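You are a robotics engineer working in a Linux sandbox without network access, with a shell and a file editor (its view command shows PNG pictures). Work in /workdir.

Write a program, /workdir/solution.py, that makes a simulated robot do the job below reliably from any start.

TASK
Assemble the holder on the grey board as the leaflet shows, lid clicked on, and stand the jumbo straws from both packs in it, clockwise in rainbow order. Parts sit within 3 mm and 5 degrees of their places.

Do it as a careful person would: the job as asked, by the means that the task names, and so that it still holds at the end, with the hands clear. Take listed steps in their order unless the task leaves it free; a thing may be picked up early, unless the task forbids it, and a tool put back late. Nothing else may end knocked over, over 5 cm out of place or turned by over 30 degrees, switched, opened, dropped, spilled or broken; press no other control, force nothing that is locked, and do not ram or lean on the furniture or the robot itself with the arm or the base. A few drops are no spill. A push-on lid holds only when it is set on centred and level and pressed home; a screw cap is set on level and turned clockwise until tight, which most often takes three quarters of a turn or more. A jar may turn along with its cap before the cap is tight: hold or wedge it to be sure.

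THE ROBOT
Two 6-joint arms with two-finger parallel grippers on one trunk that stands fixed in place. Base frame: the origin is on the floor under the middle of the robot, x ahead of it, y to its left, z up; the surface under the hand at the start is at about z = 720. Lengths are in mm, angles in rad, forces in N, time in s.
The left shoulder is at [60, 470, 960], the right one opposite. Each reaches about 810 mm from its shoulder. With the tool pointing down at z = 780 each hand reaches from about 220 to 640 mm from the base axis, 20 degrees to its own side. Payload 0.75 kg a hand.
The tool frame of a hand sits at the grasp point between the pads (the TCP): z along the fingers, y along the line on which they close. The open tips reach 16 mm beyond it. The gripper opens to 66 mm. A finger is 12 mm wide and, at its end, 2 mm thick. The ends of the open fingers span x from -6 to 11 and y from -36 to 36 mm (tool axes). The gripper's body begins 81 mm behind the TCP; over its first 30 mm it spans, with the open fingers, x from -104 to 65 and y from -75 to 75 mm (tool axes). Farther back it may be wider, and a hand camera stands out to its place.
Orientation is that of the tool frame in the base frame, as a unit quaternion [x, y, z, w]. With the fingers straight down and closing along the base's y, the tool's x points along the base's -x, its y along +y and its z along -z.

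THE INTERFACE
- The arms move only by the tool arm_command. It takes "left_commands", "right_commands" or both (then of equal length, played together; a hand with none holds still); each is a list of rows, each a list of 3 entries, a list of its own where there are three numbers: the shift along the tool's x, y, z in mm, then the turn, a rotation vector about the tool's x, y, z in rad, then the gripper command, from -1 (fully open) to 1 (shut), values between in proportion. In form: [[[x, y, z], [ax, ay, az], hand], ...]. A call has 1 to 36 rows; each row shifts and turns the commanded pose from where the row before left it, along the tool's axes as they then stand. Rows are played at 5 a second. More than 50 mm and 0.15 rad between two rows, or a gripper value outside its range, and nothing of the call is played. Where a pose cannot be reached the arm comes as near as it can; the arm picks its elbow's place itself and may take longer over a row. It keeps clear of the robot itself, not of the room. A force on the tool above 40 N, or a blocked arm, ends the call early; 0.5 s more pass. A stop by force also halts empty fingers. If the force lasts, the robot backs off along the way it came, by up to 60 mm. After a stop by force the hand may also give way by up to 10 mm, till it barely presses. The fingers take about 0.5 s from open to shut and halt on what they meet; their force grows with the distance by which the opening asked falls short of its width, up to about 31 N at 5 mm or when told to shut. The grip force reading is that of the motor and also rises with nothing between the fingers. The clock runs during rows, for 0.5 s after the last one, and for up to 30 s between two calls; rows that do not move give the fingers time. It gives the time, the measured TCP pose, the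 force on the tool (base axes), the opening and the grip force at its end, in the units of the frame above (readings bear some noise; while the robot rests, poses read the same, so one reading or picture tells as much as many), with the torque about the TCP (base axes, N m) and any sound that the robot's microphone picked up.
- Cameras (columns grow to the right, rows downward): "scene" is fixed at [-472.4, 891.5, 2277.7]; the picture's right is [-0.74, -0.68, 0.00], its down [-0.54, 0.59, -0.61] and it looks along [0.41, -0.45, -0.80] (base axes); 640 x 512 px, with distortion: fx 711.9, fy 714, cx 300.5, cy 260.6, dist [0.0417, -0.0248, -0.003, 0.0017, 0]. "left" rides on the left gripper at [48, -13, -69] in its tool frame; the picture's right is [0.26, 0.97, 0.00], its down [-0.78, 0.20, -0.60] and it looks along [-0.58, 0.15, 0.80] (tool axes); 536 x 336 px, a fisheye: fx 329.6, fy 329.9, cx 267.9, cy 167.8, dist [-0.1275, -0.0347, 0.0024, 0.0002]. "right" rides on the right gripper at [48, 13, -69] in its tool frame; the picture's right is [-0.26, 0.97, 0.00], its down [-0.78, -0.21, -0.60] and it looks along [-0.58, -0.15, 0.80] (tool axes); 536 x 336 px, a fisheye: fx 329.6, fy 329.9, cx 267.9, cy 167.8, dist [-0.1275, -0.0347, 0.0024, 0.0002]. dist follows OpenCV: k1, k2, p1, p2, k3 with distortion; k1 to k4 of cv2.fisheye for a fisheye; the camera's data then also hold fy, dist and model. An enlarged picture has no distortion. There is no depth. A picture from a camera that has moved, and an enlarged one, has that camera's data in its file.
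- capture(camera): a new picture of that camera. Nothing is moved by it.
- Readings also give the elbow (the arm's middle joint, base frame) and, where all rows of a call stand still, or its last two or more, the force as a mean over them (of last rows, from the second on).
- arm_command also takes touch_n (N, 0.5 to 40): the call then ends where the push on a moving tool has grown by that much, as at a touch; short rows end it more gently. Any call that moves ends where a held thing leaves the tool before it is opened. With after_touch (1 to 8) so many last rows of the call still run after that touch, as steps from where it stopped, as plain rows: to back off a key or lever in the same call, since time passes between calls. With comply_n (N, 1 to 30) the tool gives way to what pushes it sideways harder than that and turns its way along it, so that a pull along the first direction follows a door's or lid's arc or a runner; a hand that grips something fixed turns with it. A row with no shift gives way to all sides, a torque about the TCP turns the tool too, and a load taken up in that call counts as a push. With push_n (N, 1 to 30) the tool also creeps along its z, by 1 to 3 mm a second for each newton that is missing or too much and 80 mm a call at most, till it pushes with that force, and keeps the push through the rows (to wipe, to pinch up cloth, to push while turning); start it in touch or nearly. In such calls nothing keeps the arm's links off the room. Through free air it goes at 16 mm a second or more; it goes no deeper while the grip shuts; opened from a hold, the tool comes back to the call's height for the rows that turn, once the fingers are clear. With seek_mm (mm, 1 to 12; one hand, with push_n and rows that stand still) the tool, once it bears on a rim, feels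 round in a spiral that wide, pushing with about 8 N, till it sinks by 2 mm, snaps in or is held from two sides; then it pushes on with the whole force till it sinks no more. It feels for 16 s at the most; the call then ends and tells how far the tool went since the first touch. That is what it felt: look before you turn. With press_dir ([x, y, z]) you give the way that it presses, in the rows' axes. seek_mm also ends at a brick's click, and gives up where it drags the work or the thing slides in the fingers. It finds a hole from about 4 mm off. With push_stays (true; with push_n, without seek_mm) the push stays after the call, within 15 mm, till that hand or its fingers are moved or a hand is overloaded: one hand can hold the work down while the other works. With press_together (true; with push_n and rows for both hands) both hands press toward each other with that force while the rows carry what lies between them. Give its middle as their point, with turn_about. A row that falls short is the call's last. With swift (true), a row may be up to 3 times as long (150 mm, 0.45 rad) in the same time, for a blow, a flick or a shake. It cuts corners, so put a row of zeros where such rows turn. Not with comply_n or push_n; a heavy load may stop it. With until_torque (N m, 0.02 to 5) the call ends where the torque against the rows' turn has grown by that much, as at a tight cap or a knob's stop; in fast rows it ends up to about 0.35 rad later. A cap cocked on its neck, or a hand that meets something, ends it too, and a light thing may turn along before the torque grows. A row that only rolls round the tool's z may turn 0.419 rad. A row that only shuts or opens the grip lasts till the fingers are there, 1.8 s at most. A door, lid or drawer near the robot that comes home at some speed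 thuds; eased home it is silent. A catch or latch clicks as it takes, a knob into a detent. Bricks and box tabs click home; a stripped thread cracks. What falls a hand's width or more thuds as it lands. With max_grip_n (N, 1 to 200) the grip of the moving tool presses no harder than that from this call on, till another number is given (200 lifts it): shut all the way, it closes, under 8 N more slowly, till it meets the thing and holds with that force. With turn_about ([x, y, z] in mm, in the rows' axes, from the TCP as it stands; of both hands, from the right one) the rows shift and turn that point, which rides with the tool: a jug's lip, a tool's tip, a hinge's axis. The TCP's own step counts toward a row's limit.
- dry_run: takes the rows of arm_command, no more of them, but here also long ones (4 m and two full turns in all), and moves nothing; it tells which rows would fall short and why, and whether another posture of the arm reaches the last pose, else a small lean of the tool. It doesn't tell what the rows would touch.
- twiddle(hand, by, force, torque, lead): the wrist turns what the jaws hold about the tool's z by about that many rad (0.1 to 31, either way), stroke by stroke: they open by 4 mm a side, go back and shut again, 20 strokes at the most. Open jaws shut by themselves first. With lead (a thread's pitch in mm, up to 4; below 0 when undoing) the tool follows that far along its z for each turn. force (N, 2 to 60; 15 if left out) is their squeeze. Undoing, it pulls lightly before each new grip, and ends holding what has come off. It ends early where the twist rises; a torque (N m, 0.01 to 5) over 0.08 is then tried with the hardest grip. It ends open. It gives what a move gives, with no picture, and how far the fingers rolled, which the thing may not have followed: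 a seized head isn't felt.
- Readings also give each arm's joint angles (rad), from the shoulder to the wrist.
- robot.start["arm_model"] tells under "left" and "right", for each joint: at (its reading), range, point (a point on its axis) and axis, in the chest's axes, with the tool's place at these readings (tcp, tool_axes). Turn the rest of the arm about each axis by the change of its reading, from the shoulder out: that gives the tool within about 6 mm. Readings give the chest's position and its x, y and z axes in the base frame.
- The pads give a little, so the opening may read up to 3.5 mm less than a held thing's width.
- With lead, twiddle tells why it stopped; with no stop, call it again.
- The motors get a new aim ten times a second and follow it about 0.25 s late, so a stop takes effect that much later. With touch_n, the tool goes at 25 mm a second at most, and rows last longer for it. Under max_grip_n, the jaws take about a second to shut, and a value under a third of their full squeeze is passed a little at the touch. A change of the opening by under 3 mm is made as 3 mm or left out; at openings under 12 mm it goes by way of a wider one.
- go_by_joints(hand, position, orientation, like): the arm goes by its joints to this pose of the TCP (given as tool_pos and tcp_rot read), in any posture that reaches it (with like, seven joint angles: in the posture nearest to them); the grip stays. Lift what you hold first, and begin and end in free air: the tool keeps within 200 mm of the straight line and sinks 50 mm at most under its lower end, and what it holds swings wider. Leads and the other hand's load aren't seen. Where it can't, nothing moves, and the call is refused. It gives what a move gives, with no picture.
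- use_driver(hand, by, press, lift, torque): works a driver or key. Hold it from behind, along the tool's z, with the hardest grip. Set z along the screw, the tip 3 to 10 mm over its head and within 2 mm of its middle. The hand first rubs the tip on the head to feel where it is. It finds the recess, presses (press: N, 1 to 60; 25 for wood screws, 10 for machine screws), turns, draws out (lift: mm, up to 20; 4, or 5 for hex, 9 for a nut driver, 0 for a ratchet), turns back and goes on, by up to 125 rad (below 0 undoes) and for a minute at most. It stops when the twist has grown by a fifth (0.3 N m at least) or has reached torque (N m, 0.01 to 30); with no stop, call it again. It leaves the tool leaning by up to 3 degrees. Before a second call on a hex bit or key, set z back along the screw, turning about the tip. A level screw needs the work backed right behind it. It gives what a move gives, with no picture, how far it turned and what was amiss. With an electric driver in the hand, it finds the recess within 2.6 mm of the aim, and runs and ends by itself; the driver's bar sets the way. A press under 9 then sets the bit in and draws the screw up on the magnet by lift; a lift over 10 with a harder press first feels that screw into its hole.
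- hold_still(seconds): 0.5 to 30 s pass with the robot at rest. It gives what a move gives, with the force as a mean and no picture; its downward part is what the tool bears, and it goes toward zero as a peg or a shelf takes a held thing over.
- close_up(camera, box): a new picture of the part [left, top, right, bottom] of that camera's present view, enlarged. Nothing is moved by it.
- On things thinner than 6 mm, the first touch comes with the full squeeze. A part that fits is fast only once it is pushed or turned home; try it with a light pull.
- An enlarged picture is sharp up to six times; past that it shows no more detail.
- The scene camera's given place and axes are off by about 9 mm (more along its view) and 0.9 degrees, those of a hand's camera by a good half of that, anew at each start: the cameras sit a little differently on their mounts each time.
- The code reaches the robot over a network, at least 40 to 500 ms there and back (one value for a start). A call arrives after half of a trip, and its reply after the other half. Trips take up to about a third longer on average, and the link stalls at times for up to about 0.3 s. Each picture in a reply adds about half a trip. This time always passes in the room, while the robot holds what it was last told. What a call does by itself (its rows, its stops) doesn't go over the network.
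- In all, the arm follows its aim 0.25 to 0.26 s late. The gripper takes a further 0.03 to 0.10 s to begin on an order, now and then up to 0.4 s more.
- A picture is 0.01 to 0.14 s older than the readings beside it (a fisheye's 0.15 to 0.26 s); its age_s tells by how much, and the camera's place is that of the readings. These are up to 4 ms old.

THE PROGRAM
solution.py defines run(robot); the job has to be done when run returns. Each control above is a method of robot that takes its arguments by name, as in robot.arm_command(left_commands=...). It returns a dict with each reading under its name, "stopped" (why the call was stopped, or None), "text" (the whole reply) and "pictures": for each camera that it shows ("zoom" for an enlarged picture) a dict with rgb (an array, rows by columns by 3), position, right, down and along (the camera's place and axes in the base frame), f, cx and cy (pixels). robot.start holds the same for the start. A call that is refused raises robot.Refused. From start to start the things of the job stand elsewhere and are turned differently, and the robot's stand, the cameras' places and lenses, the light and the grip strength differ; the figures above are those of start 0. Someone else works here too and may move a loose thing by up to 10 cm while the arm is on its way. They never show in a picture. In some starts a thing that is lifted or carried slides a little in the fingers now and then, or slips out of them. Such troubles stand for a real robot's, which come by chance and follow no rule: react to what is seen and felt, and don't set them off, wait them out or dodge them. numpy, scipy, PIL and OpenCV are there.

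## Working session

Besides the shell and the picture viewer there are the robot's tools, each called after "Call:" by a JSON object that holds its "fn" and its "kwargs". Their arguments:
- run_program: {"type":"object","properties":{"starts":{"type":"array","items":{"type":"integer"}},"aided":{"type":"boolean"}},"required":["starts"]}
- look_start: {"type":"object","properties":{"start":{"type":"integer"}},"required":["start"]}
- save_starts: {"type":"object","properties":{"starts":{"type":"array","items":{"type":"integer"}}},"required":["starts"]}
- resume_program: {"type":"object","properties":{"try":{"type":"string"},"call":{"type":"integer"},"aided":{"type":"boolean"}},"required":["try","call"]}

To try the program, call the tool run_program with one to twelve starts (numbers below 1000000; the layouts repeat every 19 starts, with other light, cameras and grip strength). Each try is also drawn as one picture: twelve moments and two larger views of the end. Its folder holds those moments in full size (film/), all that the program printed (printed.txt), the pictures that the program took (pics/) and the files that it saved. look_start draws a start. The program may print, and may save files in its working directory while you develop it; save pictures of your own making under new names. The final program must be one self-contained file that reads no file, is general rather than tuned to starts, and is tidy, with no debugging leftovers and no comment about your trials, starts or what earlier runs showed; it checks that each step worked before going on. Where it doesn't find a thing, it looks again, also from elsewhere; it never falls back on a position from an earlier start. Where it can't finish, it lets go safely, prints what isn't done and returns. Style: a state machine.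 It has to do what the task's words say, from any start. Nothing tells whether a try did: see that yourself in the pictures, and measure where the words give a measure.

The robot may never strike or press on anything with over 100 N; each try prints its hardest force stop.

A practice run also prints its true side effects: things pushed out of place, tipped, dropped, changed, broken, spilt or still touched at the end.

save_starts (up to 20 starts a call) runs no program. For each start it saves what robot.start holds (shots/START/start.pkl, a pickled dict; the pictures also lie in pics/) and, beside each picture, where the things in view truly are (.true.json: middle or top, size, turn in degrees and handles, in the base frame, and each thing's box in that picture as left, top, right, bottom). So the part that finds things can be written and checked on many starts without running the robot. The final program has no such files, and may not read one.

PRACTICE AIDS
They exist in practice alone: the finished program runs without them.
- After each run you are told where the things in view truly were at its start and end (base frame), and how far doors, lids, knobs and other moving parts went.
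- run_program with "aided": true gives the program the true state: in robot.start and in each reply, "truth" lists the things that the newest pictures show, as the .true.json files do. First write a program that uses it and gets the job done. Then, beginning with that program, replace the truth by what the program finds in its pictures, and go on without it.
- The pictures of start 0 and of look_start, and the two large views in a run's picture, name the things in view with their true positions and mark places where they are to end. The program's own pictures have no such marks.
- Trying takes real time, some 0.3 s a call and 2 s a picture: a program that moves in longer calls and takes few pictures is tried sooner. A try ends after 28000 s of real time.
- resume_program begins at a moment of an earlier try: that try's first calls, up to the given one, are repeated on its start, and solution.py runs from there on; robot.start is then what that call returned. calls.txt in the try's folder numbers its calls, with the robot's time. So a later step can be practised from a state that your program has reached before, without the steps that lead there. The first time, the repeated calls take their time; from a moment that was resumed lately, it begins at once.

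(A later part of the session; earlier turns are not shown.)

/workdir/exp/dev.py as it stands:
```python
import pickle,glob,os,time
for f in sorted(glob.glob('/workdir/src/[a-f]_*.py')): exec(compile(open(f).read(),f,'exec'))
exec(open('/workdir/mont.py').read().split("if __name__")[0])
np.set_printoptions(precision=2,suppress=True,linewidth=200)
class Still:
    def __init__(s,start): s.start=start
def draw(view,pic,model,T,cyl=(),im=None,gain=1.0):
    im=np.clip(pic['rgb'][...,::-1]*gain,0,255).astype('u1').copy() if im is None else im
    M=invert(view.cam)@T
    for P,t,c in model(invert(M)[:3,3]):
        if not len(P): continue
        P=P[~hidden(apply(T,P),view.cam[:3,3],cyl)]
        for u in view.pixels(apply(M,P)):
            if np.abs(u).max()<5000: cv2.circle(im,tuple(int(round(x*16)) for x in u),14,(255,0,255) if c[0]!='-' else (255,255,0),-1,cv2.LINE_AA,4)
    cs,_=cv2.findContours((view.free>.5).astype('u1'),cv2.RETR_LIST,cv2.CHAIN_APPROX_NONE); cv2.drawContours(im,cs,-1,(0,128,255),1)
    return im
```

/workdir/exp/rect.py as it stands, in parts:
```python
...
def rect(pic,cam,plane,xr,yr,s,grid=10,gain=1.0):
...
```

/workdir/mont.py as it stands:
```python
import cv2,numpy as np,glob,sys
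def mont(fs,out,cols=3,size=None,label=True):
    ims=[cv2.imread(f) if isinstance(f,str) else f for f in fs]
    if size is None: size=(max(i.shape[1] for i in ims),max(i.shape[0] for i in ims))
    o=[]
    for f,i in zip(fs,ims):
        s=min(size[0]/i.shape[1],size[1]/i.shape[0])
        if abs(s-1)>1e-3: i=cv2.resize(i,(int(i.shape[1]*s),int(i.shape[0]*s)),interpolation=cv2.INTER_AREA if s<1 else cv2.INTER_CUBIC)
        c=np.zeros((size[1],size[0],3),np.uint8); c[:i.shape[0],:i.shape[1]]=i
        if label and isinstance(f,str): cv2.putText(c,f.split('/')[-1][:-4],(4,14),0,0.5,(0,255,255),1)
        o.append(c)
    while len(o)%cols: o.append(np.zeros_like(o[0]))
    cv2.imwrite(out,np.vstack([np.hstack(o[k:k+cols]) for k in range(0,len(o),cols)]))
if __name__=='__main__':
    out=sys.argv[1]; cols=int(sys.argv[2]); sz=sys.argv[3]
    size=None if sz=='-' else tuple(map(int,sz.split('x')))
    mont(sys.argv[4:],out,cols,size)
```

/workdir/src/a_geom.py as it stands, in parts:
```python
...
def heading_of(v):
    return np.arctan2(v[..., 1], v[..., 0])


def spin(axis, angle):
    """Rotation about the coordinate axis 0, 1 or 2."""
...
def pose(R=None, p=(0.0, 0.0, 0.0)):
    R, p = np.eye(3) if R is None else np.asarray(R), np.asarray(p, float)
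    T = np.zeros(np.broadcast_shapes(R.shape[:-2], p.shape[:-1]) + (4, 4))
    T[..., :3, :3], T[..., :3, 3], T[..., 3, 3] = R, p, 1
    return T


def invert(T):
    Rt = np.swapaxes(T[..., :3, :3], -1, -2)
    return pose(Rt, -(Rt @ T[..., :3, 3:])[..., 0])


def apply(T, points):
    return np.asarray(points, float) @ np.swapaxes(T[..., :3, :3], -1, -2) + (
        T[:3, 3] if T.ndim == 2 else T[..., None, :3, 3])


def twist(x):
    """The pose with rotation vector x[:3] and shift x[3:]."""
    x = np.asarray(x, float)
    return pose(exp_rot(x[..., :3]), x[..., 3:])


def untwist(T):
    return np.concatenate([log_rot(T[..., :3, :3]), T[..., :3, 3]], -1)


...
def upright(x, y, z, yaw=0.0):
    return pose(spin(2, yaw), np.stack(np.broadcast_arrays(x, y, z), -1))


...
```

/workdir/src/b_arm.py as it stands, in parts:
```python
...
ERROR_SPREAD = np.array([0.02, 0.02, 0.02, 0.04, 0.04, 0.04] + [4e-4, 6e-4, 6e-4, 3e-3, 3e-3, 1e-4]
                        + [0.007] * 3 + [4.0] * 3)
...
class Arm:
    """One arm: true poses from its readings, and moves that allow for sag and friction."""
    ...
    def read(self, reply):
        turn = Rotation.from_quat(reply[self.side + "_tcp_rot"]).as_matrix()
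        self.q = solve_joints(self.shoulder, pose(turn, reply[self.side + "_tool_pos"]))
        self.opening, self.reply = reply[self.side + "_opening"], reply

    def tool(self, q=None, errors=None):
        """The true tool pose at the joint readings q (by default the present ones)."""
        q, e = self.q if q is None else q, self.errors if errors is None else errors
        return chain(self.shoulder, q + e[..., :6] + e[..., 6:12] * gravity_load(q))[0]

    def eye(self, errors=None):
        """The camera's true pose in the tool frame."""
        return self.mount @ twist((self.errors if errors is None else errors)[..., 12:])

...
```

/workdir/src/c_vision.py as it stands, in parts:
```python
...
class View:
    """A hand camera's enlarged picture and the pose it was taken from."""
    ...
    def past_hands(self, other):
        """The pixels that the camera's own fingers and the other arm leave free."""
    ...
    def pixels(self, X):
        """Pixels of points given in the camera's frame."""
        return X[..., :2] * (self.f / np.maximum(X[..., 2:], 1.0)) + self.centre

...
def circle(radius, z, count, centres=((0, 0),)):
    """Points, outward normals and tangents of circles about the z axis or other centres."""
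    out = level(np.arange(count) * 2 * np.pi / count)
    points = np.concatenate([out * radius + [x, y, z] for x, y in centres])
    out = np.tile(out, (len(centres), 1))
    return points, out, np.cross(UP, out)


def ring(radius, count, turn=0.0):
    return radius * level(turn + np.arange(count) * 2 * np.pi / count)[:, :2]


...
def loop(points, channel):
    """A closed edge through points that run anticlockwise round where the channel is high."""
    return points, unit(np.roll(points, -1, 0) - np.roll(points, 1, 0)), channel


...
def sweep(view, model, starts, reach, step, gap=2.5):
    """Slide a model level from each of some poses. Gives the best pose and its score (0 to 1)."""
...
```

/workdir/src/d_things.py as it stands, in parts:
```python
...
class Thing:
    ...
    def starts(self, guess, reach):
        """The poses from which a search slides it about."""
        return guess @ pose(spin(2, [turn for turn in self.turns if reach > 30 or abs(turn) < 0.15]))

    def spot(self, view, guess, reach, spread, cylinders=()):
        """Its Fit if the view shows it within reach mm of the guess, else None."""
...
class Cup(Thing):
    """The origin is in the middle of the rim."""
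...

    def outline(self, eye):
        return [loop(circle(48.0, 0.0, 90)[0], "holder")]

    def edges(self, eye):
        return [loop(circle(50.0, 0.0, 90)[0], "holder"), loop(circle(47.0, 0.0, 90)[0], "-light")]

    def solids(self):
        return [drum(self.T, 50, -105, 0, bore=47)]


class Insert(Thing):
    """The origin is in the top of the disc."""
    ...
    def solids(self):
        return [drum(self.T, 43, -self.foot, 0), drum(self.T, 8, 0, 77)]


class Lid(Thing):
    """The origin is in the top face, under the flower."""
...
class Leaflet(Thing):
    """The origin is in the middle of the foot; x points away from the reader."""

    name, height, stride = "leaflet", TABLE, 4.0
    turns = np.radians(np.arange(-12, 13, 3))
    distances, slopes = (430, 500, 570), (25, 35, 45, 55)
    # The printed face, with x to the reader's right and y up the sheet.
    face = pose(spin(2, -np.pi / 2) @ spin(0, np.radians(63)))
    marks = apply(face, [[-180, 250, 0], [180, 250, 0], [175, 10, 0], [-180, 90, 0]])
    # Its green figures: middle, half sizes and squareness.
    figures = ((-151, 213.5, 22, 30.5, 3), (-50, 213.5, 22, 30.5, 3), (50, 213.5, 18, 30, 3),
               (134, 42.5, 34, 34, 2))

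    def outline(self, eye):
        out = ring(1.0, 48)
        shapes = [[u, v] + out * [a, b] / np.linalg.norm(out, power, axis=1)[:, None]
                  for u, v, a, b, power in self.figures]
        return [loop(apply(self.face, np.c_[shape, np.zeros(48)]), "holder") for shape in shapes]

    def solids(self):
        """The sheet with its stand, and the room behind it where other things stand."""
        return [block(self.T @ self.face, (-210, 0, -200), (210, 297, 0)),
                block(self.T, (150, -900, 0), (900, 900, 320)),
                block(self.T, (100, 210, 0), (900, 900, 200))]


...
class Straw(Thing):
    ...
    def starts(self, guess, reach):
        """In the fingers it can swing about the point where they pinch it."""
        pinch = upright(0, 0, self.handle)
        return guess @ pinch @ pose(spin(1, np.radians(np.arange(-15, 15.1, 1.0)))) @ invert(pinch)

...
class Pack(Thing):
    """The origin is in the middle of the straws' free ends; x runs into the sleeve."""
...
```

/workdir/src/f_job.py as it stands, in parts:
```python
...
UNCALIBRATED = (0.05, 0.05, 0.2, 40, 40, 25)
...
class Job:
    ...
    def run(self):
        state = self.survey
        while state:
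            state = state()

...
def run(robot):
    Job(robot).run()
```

```bash
cd /workdir/runs; for s in 13 7; do cut -c1-150 012_start$s/log.txt | grep -v '^  File\|^    ' | head -60; done; grep -i leaflet 012_start0/log.txt | cut -c1-150 | head
```

```text
[0] == survey  t=0
[7]   v1 left lid: ok share 1.00 n 282 at [494.8 210.3 747.6] off [ -1.6   0.5   0.9 -75.3  94.8   0.6]
[9]   v2 left cup: ok share 0.87 n 157 at [507.9  63.1 829. ] off [-0.  -0.6  0.   7.2 -1.7 -2. ]
[12]   v3 right insert: ok share 1.00 n 349 at [517.3 -74.  732.2] off [ 1.5 -1.1  0.2  3.2 11.9 -4.8]
[14]   v4 right cup: ok share 0.92 n 166 at [518.7  68.1 825.6] off [ 0.3 -0.9  0.   7.1 11.9 -5.4]
[16]   v5 right insert: ok share 1.00 n 370 at [501.  -71.3 740.3] off [-0.1 -0.4 -1.2  3.8  6.6  3.3]
[18]   v6 right cup: ok share 0.98 n 176 at [513.3  74.9 827.3] off [ 0.1 -0.1  0.  -1.5 -5.6 -3.7]
[20]   v7 right insert: ok share 1.00 n 341 at [507.  -67.3 738.8] off [ 0.3 -0.1 -0.3 -0.5 -0.   1.8]
[23]   v8 left lid: ok share 1.00 n 281 at [528.5 219.2 750.3] off [ 1.2  0.1 -0.9 -5.9 15.1  3.3]
[25]   v9 left cup: ok share 0.88 n 159 at [513.2  73.6 829.2] off [-0.5  0.4  0.   1.4  2.2 -1.8]
[27]   v10 left lid: ok share 1.00 n 323 at [517.3 207.6 747.8] off [-0.1 -0.1 -0.   0.8  0.7  0.8]
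[29]   v11 left cup: ok share 0.90 n 162 at [514.3  72.3 828. ] off [ 0.3  0.1 -0.   2.   1.4 -3. ]
[31]   v12 left leaflet: no sweep hit
[33]   v13 left leaflet: ok share 0.80 n 154 at [633.2  61.7 728.7] off [   1.     2.3    0.9 -148.9   -9.5    8.7]
[33] == calibrate  t=66
[35]   v14 left lid: ok share 0.99 n 308 at [515.6 208.3 748.6] off [-0.2  0.  -0.  -0.4 -0.3  1.6]
[37]   v15 left lid: ok share 1.00 n 289 at [516.9 207.6 746.8] off [ 0.1 -0.   0.  -0.7 -0.2 -0.2]
[39]   v16 left lid: ok share 1.00 n 286 at [516.2 207.2 747.7] off [ 0.   0.  -0.1 -0.2 -0.8  0.7]
[41]   v17 left cup: ok share 0.88 n 159 at [512.9  70.3 829. ] off [ 0.2  0.2 -0.  -0.4  0.1 -2. ]
[43]   v18 left lid: ok share 1.00 n 289 at [515.6 206.8 746.7] off [-0.   0.  -0.1  0.2 -1.4 -0.3]
[45]   v19 left lid: ok share 1.00 n 320 at [515.5 207.7 747.8] off [ 0.1 -0.2  0.1 -0.9 -0.9  0.8]
[47]   v20 left left pack: ok share 1.00 n 466 at [505.9 318.4 736.8] off [ -0.5  -0.2  -7.1 -11.9  27.2  -0.2]
[49]   v21 left left pack: ok share 0.98 n 458 at [505.9 318.3 738. ] off [-0.4  0.  -0.  -0.1  0.   1. ]
[51]   v22 left left pack: ok share 0.98 n 441 at [506.  318.3 737.5] off [-0.3  0.2 -0.  -0.1 -0.   0.5]
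[53]   v23 left left pack: ok share 0.98 n 446 at [505.8 318.5 737.8] off [-0.2  0.1 -0.1  0.   0.2  0.8]
[56]   v24 right insert: ok share 1.00 n 352 at [507.2 -63.6 734.8] off [-0.   0.   0.4 -3.7 -0.4 -2.2]
[58]   v25 right insert: ok share 1.00 n 342 at [508.  -66.5 735.3] off [ 0.2 -0.  -0.   0.5 -0.2 -1.7]
[60]   v26 right insert: ok share 0.99 n 345 at [507.8 -66.  733.5] off [ 0.3  0.1 -0.1  0.3 -0.4 -3.5]
[62]   v27 right cup: ok share 0.84 n 152 at [511.1  72.  828.1] off [-0.  -0.1  0.   3.8  0.6 -2.9]
[64]   v28 right insert: ok share 0.99 n 346 at [506.1 -67.8 735.1] off [-0.1  0.  -0.1  0.4  0.1 -1.9]
[67]   v29 right insert: ok share 0.99 n 354 at [506.8 -67.5 736.4] off [-0.5  0.1  0.  -0.3  1.2 -0.6]
[69]   v30 right right pack: ok share 1.00 n 466 at [ 602.7 -194.3  733.4] off [  0.1   0.1 -16.2   3.1  71.   -3.6]
[71]   v31 right right pack: ok share 0.98 n 406 at [ 601.7 -194.7  734.4] off [-0.  -0.1  0.  -0.4 -0.3 -2.6]
[73]   v32 right right pack: ok share 0.81 n 375 at [ 601.  -193.8  735.9] off [ 0.2 -0.   0.  -0.7 -1.2 -1.1]
[75]   v33 right right pack: ok share 0.85 n 382 at [ 600.6 -193.7  735.7] off [ 0.1  0.1 -0.  -0.2 -0.8 -1.3]
[77]   v34 right leaflet: BAD share 0.49 n 94 at [638.5  69.7 717.4] off [ 0.1  0.9 -2.   5.4  7.9 -2.6]
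[79]   v35 right leaflet: no sweep hit
[81]   v36 right leaflet: ok share 0.73 n 131 at [647.   53.8 720.7] off [   0.1   -0.    -0.3 -146.3   -5.5    0.7]
[83]   v37 right leaflet: ok share 0.65 n 117 at [645.6  57.4 718. ] off [ 0.4  0.  -1.7 -1.4  3.6 -2. ]
[84] misfits [0.4 0.5 0.8 0.7 1.7 0.7 1.6 0.7 0.5 0.3 0.4 0.5 0.3 0.6 0.8 0.4 0.7 0.2 0.3 0.2 0.4 0.4 0.5 0.9 0.5 0.9 0.6 1.  0.6]
[84] left [ 0.3  0.2 -0.2  0.   0.   1.3 -0.  -0.2 -0.3  0.3  0.1 -0.  -0.6  0.   0.3  0.2  1.7  1.9]
[84] right [-0.4  0.1 -0.1  0.6 -0.3  0.6  0.  -0.5  0.1 -0.4 -0.6 -0.  -1.9 -0.9 -0.5 -0.4 -0.3 -1.7]
[84] cup [511.7  68.8 831. ] r[ 0.   0.  37.8] 
[84] insert [506.5 -67.1 737. ] r[ -0.   -0.  -91.4] 
[84] lid [515.  205.2 747. ] r[ -0.   -0.  -91.4] 
[84] leaflet [645.6  57.4 718. ] r[ 0.4  0.  -1. ] 
[84] left pack [505.3 316.9 737. ] r[ 0.   0.  82.6] {3: 'red', 1: 'orange', 5: 'yellow', 2: 'green', 0: 'blue', 4: 'purple'}
[84] right pack [ 601.3 -194.2  737. ] r[  -0.    -0.  -106.1] {1: 'red', 5: 'orange', 3: 'yellow', 0: 'green', 2: 'blue', 4: 'purple'}
[0] == survey  t=0
[7]   v1 left lid: ok share 0.99 n 276 at [455.2  72.6 733.9] off [ -2.5  -3.2  -4.3  62.4  55.2 -13.1]
[9]   v2 left cup: ok share 0.71 n 98 at [466.7  97.7 793.2] off [   1.7   -0.6   -0.  -129.3  -11.2  -37.8]
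[12]   v3 right insert: ok share 1.00 n 343 at [ 480.  -162.5  747.8] off [  2.2  -0.1   0.6 120.1  29.5  10.8]
[14]   v4 right cup: no sweep hit
[16]   v5 right cup: ok share 0.83 n 150 at [479.8 -35.9 825.7] off [  -0.9    1.7    0.  -131.2   11.9   -5.3]
[18]   v6 right cup: ok share 0.83 n 149 at [465.6 -49.9 810.9] off [  0.7   1.3   0.   -8.9  17.9 -20.1]
[20]   v7 right insert: ok share 1.00 n 340 at [ 440.2 -136.6  738. ] off [ 0.2 -0.5  0.2 -0.9  5.5  1. ]
[22]   v8 right cup: ok share 0.86 n 154 at [446.2  -6.6 821.4] off [ 0.7 -0.5  0.  14.   2.7 -9.6]
[24]   v9 right insert: ok share 1.00 n 342 at [ 445.5 -143.   738.7] off [ 0.6  0.1  0.2 -0.9  4.5  1.7]
[27]   v10 left lid: no sweep hit
[29]   v11 left lid: ok share 0.99 n 299 at [458.2  72.  756.3] off [  1.5   2.7   0.9 -79.    9.3   9.3]
[31]   v12 left lid: ok share 1.00 n 330 at [457.2  66.5 754.6] off [ 1.5  1.7 -0.7  5.6  0.3  7.6]
[33]   v13 left cup: no sweep hit
[35]   v14 left cup: ok share 0.67 n 120 at [416.8  53.9 804.7] off [ -0.5  -0.2  -0.   -0.4  35.7 -26.3]
[37]   v15 left cup: no sweep hit
[39]   v16 left cup: ok share 0.62 n 112 at [428.9  53.9 812. ] off [ -1.2  -2.5  -0.   10.    6.7 -19. ]
[41]   v17 left cup: no sweep hit
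[43]   v18 left cup: ok share 0.65 n 117 at [460.9  85.2 793.6] off [ -6.6  -3.1   0.    9.4  43.8 -37.4]
[43]   SETBACK the cup is not seen clearly
[43] Traceback (most recent call last):
<run_path>.Setback: the cup is not seen clearly

[35]   v14 left leaflet: ok share 0.82 n 158 at [426.1  50.  729.4] off [ 0.9  1.5  0.4 -9.8 -2.5  9.4]
[78]   v35 right leaflet: BAD share 0.56 n 108 at [436.3  64.6 718.3] off [ 0.1  0.7 -1.8 10.3 14.5 -1.7]
[81]   v36 right leaflet: no sweep hit
[83]   v37 right leaflet: no sweep hit
[85]   v38 right leaflet: no sweep hit
[87]   v39 right leaflet: no sweep hit
[89]   v40 right leaflet: no sweep hit
[91]   v41 right leaflet: no sweep hit
[93]   v42 right leaflet: no sweep hit
[93]   SETBACK the leaflet is not to be seen
```

```bash
cd /workdir; ls runs/012_start13/pics | head -4; cat > exp/rv.py <<'EOF'
exec(open('/workdir/exp/rect.py').read()); exec(open('/workdir/exp/dev.py').read())
import json
def load(run):
    """views of a run: n -> (View, picture, meta)"""
    M=pickle.load(open(f'/workdir/runs/{run}/views.pkl','rb')); fs=sorted(glob.glob(f'/workdir/runs/{run}/pics/*zoom.png')); st=int(run.split('start')[1])
    start=pickle.load(open(f'/workdir/shots/{st%19}/start.pkl','rb'))
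    def get(n):
        m=M[n]; pic=json.load(open(fs[n-1][:-4]+'.json')); pic['rgb']=cv2.imread(fs[n-1])[...,::-1]; pic.update(f=m['f'],cx=m['centre'][0],cy=m['centre'][1])
        a=Arm(Still(start),m['side']); o=Arm(Still(start),'left' if m['side']=='right' else 'right')
        a.errors,a.opening,o.errors,o.opening,o.q=m['errors'],m['opening'],m['oerr'],m['oopen'],m['oq']
        v=View(a,pic,o); v.cam=m['cam']; v.free=v.past_hands(o); return v,pic,m
    return get
EOF
cat > exp/t5.py <<'EOF'
exec(open('/workdir/exp/rv.py').read())
G=load('012_start13'); ims=[]
v,p,m=G(37); ims.append(rect(p,v.cam,upright(645.6,57.4,720,np.radians(-2))@Leaflet.face,(-230,230),(-20,310),2,grid=20,gain=1.3))
G=load('012_start0')
v,p,m=G(35); ims.append(rect(p,v.cam,upright(436.3,64.6,720,np.radians(2))@Leaflet.face,(-230,230),(-20,310),2,grid=20,gain=1.3))
mont(ims,'v/m.png',2)
EOF
python exp/t5.py && echo done
```

```text
000_left.json
000_left.png
000_right.json
000_right.png
done
```

View /workdir/v/m.png

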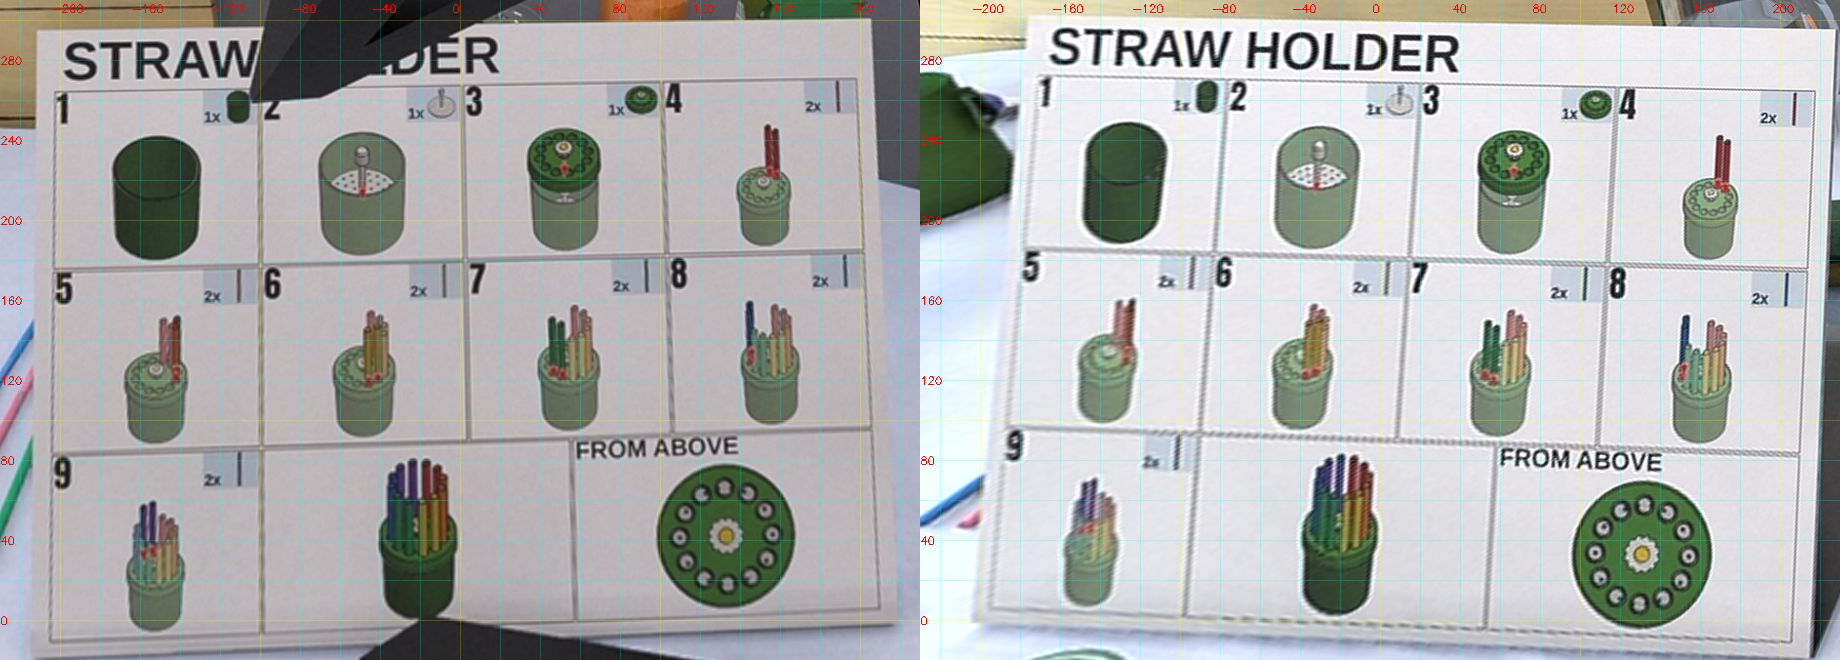

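```bash
cd /workdir; cat > exp/t5.py <<'EOF'
exec(open('/workdir/exp/rv.py').read())
ims=[]
for run,n,T,C in (('012_start13',37,upright(645.6,57.4,720,np.radians(-2)),[(38,30),(871,18),(896,620),(31,657)]),('012_start0',35,upright(436.3,64.6,720,np.radians(2)),[(1029-920,15),(1835-920,30),(1812-920,657),(973-920,622)])):
    v,p,m=load(run)(n); P=T@Leaflet.face
    X=apply(invert(v.cam)@P,[[c[0]/2-230,310-c[1]/2,0] for c in C]); uv=v.pixels(X)
    def res(x):
        Q=upright(x[0],x[1],x[2],x[3])@pose(spin(2,-np.pi/2)@spin(0,x[4])); return (v.pixels(apply(invert(v.cam)@Q,[[-210,297,0],[210,297,0],[210,0,0],[-210,0,0]]))-uv).ravel()
    r=least_squares(res,[*T[:3,3],0,1.1]); x=r.x; print(x[:3],np.degrees(x[3:]),r.fun)
    Q=upright(x[0],x[1],x[2],x[3])@pose(spin(2,-np.pi/2)@spin(0,x[4]))
    im=rect(p,v.cam,Q,(-210,210),(0,297),3,grid=1000); hsv=im.astype('f4'); g=hsv.mean(2); bg=cv2.medianBlur(g.astype('u1'),251).astype('f4')
    mask=cv2.morphologyEx(((g<0.85*bg)).astype('u1'),cv2.MORPH_OPEN,np.ones((9,9)))
    for s in cv2.connectedComponentsWithStats(mask)[2][1:]:
        if s[4]>9*600: print('  u %.1f half %.1f  v %.1f..%.1f'%((s[0]+s[2]/2)/3-210,s[2]/6,297-(s[1]+s[3])/3,297-s[1]/3))
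EOF
python exp/t5.py
```

```text
[633.81  51.5  727.24] [ 0.21 59.8 ] [-0.78 -0.58 -0.71 -0.14  0.53  1.48  1.26 -0.61]
  u -87.2 half 30.5  v 249.3..296.7
  u -151.2 half 21.8  v 183.3..244.7
  u 50.2 half 18.8  v 183.0..244.7
  u -50.7 half 21.7  v 183.3..244.3
  u 150.8 half 14.2  v 183.0..244.0
  u -151.3 half 15.3  v 95.7..156.3
  u -50.7 half 15.7  v 95.3..156.3
  u 50.0 half 15.7  v 95.3..156.3
  u 150.7 half 15.0  v 95.3..156.0
  u -25.7 half 19.3  v 0.0..84.7
  u 125.5 half 34.5  v 8.0..77.0
  u -151.3 half 14.0  v 7.7..68.7
[426.33  48.37 727.33] [-0.1  60.45] [-0.32  0.88  0.78 -0.13 -0.36  0.03 -0.66 -0.79]
  u -150.5 half 21.8  v 183.7..245.0
  u -50.0 half 21.7  v 184.0..245.0
  u 50.7 half 18.7  v 184.0..245.0
  u 150.8 half 13.8  v 184.3..244.3
  u -151.3 half 15.7  v 96.0..157.3
  u -50.7 half 15.7  v 96.3..157.3
  u 50.0 half 15.7  v 96.7..157.3
  u 150.7 half 15.0  v 96.7..157.3
  u -25.8 half 19.5  v 9.0..85.7
  u 125.2 half 34.5  v 9.3..78.3
  u -152.2 half 14.2  v 8.3..69.3
```

```bash
cd /workdir; python - <<'EOF'
s=open('src/d_things.py').read()
a=s.index('    # The printed face'); b=s.index('    def solids(self):\n        """The sheet')
s=s[:a]+'''    # The printed face, with x to the reader's right and y up the sheet.
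    face = pose(spin(2, -np.pi / 2) @ spin(0, np.pi / 3), [0, 0, 7.3])
    marks = apply(face, [[-175, 240, 0], [-175, 185, 0], [-50, 215, 0], [70, 240, 0], [160, 45, 0], [95, 20, 0]])
    # Its largest figures: middle, half sizes and squareness.
    figures = ((-151, 214.2, 21.8, 30.6, 2.8), (-50.3, 214.2, 21.7, 30.5, 2.8),
               (50.3, 214.2, 18, 30.7, 3), (125.4, 43.2, 34.5, 34.5, 2))

    def outline(self, eye):
        out = ring(1.0, 48)
        shapes = [[u, v] + out * [a, b] / np.linalg.norm(out, power, axis=1)[:, None]
                  for u, v, a, b, power in self.figures]
        return [loop(apply(self.face, np.c_[shape, np.zeros(48)]), "-light") for shape in shapes]

'''+s[b:]
s=s.replace("(-210, 0, -200), (210, 297, 0)","(-210, -9, -200), (210, 297, 0)")
s=s.replace('''    def outline(self, eye):
        return [loop(circle(48.0, 0.0, 90)[0], "holder")]

    def edges(self, eye):
        return [loop(circle(50.0''','''    def outline(self, eye):
        return [loop(circle(50.0''')
open('src/d_things.py','w').write(s)
EOF
cat > exp/t6.py <<'EOF'
exec(open('/workdir/exp/rv.py').read())
TH={'cup':Cup(),'lid':Lid(),'insert':Insert(),'leaflet':Leaflet(),'left pack':Pack('left pack'),'right pack':Pack('right pack')}
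for run,N in (('012_start13',37),('012_start0',36),('012_start7',4)):
    G=load(run); S=[]; out=[]
    for n in range(1,N+1):
        v,p,m=G(n); name,guess,reach,spread,cyl=m['spots'][0]; th=TH[name]
        if name in('cup','leaflet'): out.append(f"{n}{name[0]}:{sweep(v,th.outline,th.starts(guess,reach),reach,th.stride)[1]:.2f}")
        f=th.spot(v,guess,reach,UNCALIBRATED)
        if name in('cup','leaflet'): out[-1]+=f'/{f.share:.2f}' if f else '/-'
        if f and name=='cup' and N==4: print(f.T[:3,3])
        if f and name!='leaflet': S.append((m['side'],name,m['q'],invert(v.cam)@f.T,f,v))
    print(run,' '.join(out))
    if N==4: break
    names=list(dict.fromkeys(s[1] for s in S)); arms={s[0]:s[5].arm for s in S}
    W=[]
    for s in S:
        seen=s[3]; play=np.array([untwist(invert(seen)@twist(x)@seen) for x in np.diag([0.002]*3+[0.4]*3)])
        W.append(np.linalg.cholesky(np.linalg.inv(np.linalg.inv(s[4].weight/4+1e-4*np.eye(6))+play.T@play)).T)
    last={s[1]:s[4].T for s in S}
    def res(x):
        e={'left':x[:18]*ERROR_SPREAD,'right':x[18:36]*ERROR_SPREAD}; P=x[36:].reshape(-1,5); r=[x[:36],P[:,3]/[.3 if n=='lid' else 5 for n in names],P[:,4]/2]
        for s,w in zip(S,W):
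            p=P[names.index(s[1])]; a=arms[s[0]]; seen=s[3].copy(); seen[:3,3]*=1+p[4]/100
            r.append(w@untwist(invert(a.tool(s[2],e[s[0]])@a.eye(e[s[0]])@seen)@upright(p[0],p[1],TH[s[1]].height+p[3],p[2])))
        return np.concatenate(r)
    x0=np.r_[arms['left'].errors/ERROR_SPREAD,arms['right'].errors/ERROR_SPREAD,np.ravel([[*last[n][:2,3],heading_of(last[n][:3,0]),0,0] for n in names])]
    r=least_squares(res,x0,x_scale='jac',max_nfev=12); sd=np.sqrt(np.diag(np.linalg.pinv(r.jac.T@r.jac)))[36:].reshape(-1,5)
    for n,p,d in zip(names,r.x[36:].reshape(-1,5),sd): print('  ',n,p[:2],'dz %.2f+-%.2f scale%% %.2f+-%.2f'%(p[3],d[3],p[4],d[4]))
    print('   rms',np.sqrt((r.fun[36+2*len(names):]**2).mean()))
EOF
python exp/t6.py
```

```text
012_start13 2c:0.89/0.87 4c:0.89/0.92 6c:0.85/0.98 9c:0.86/0.88 11c:0.87/0.90 12l:0.94/1.00 13l:0.97/0.99 17c:0.60/0.88 27c:0.78/0.84 34l:0.92/0.97 35l:0.94/1.00 36l:0.88/0.97 37l:0.92/0.92
   lid [515.12 205.85] dz 0.19+-0.29 scale% -0.23+-0.22
   cup [511.97  69.08] dz -1.41+-0.90 scale% -0.19+-0.39
   insert [507.62 -66.53] dz -2.80+-0.95 scale% 1.53+-0.28
   left pack [505.19 317.48] dz 0.31+-2.32 scale% -0.12+-0.73
   right pack [ 602.47 -195.53] dz -1.01+-1.54 scale% 0.11+-0.45
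   rms 0.37104283342806005
012_start0 2c:0.78/1.00 4c:0.23/- 5c:0.44/0.90 6c:0.80/0.99 8c:0.59/0.85 11c:0.70/0.99 13c:0.83/0.97 14l:0.90/1.00 18c:0.84/0.92 28c:0.69/0.89 35l:0.96/0.96 36l:0.92/1.00
   lid [323.75 191.83] dz 0.14+-0.29 scale% -0.62+-0.29
   cup [329.35  54.93] dz -0.66+-1.07 scale% -0.50+-0.47
   insert [334.22 -79.54] dz -3.26+-1.17 scale% 1.94+-0.33
   left pack [353.68 318.69] dz -0.85+-1.55 scale% -0.19+-0.51
   right pack [ 397.19 -225.21] dz 2.69+-2.19 scale% -0.18+-0.58
   rms 0.5358278494213634
[479.32 -33.68 832.81]
012_start7 2c:0.89/0.92 4c:0.13/-
```

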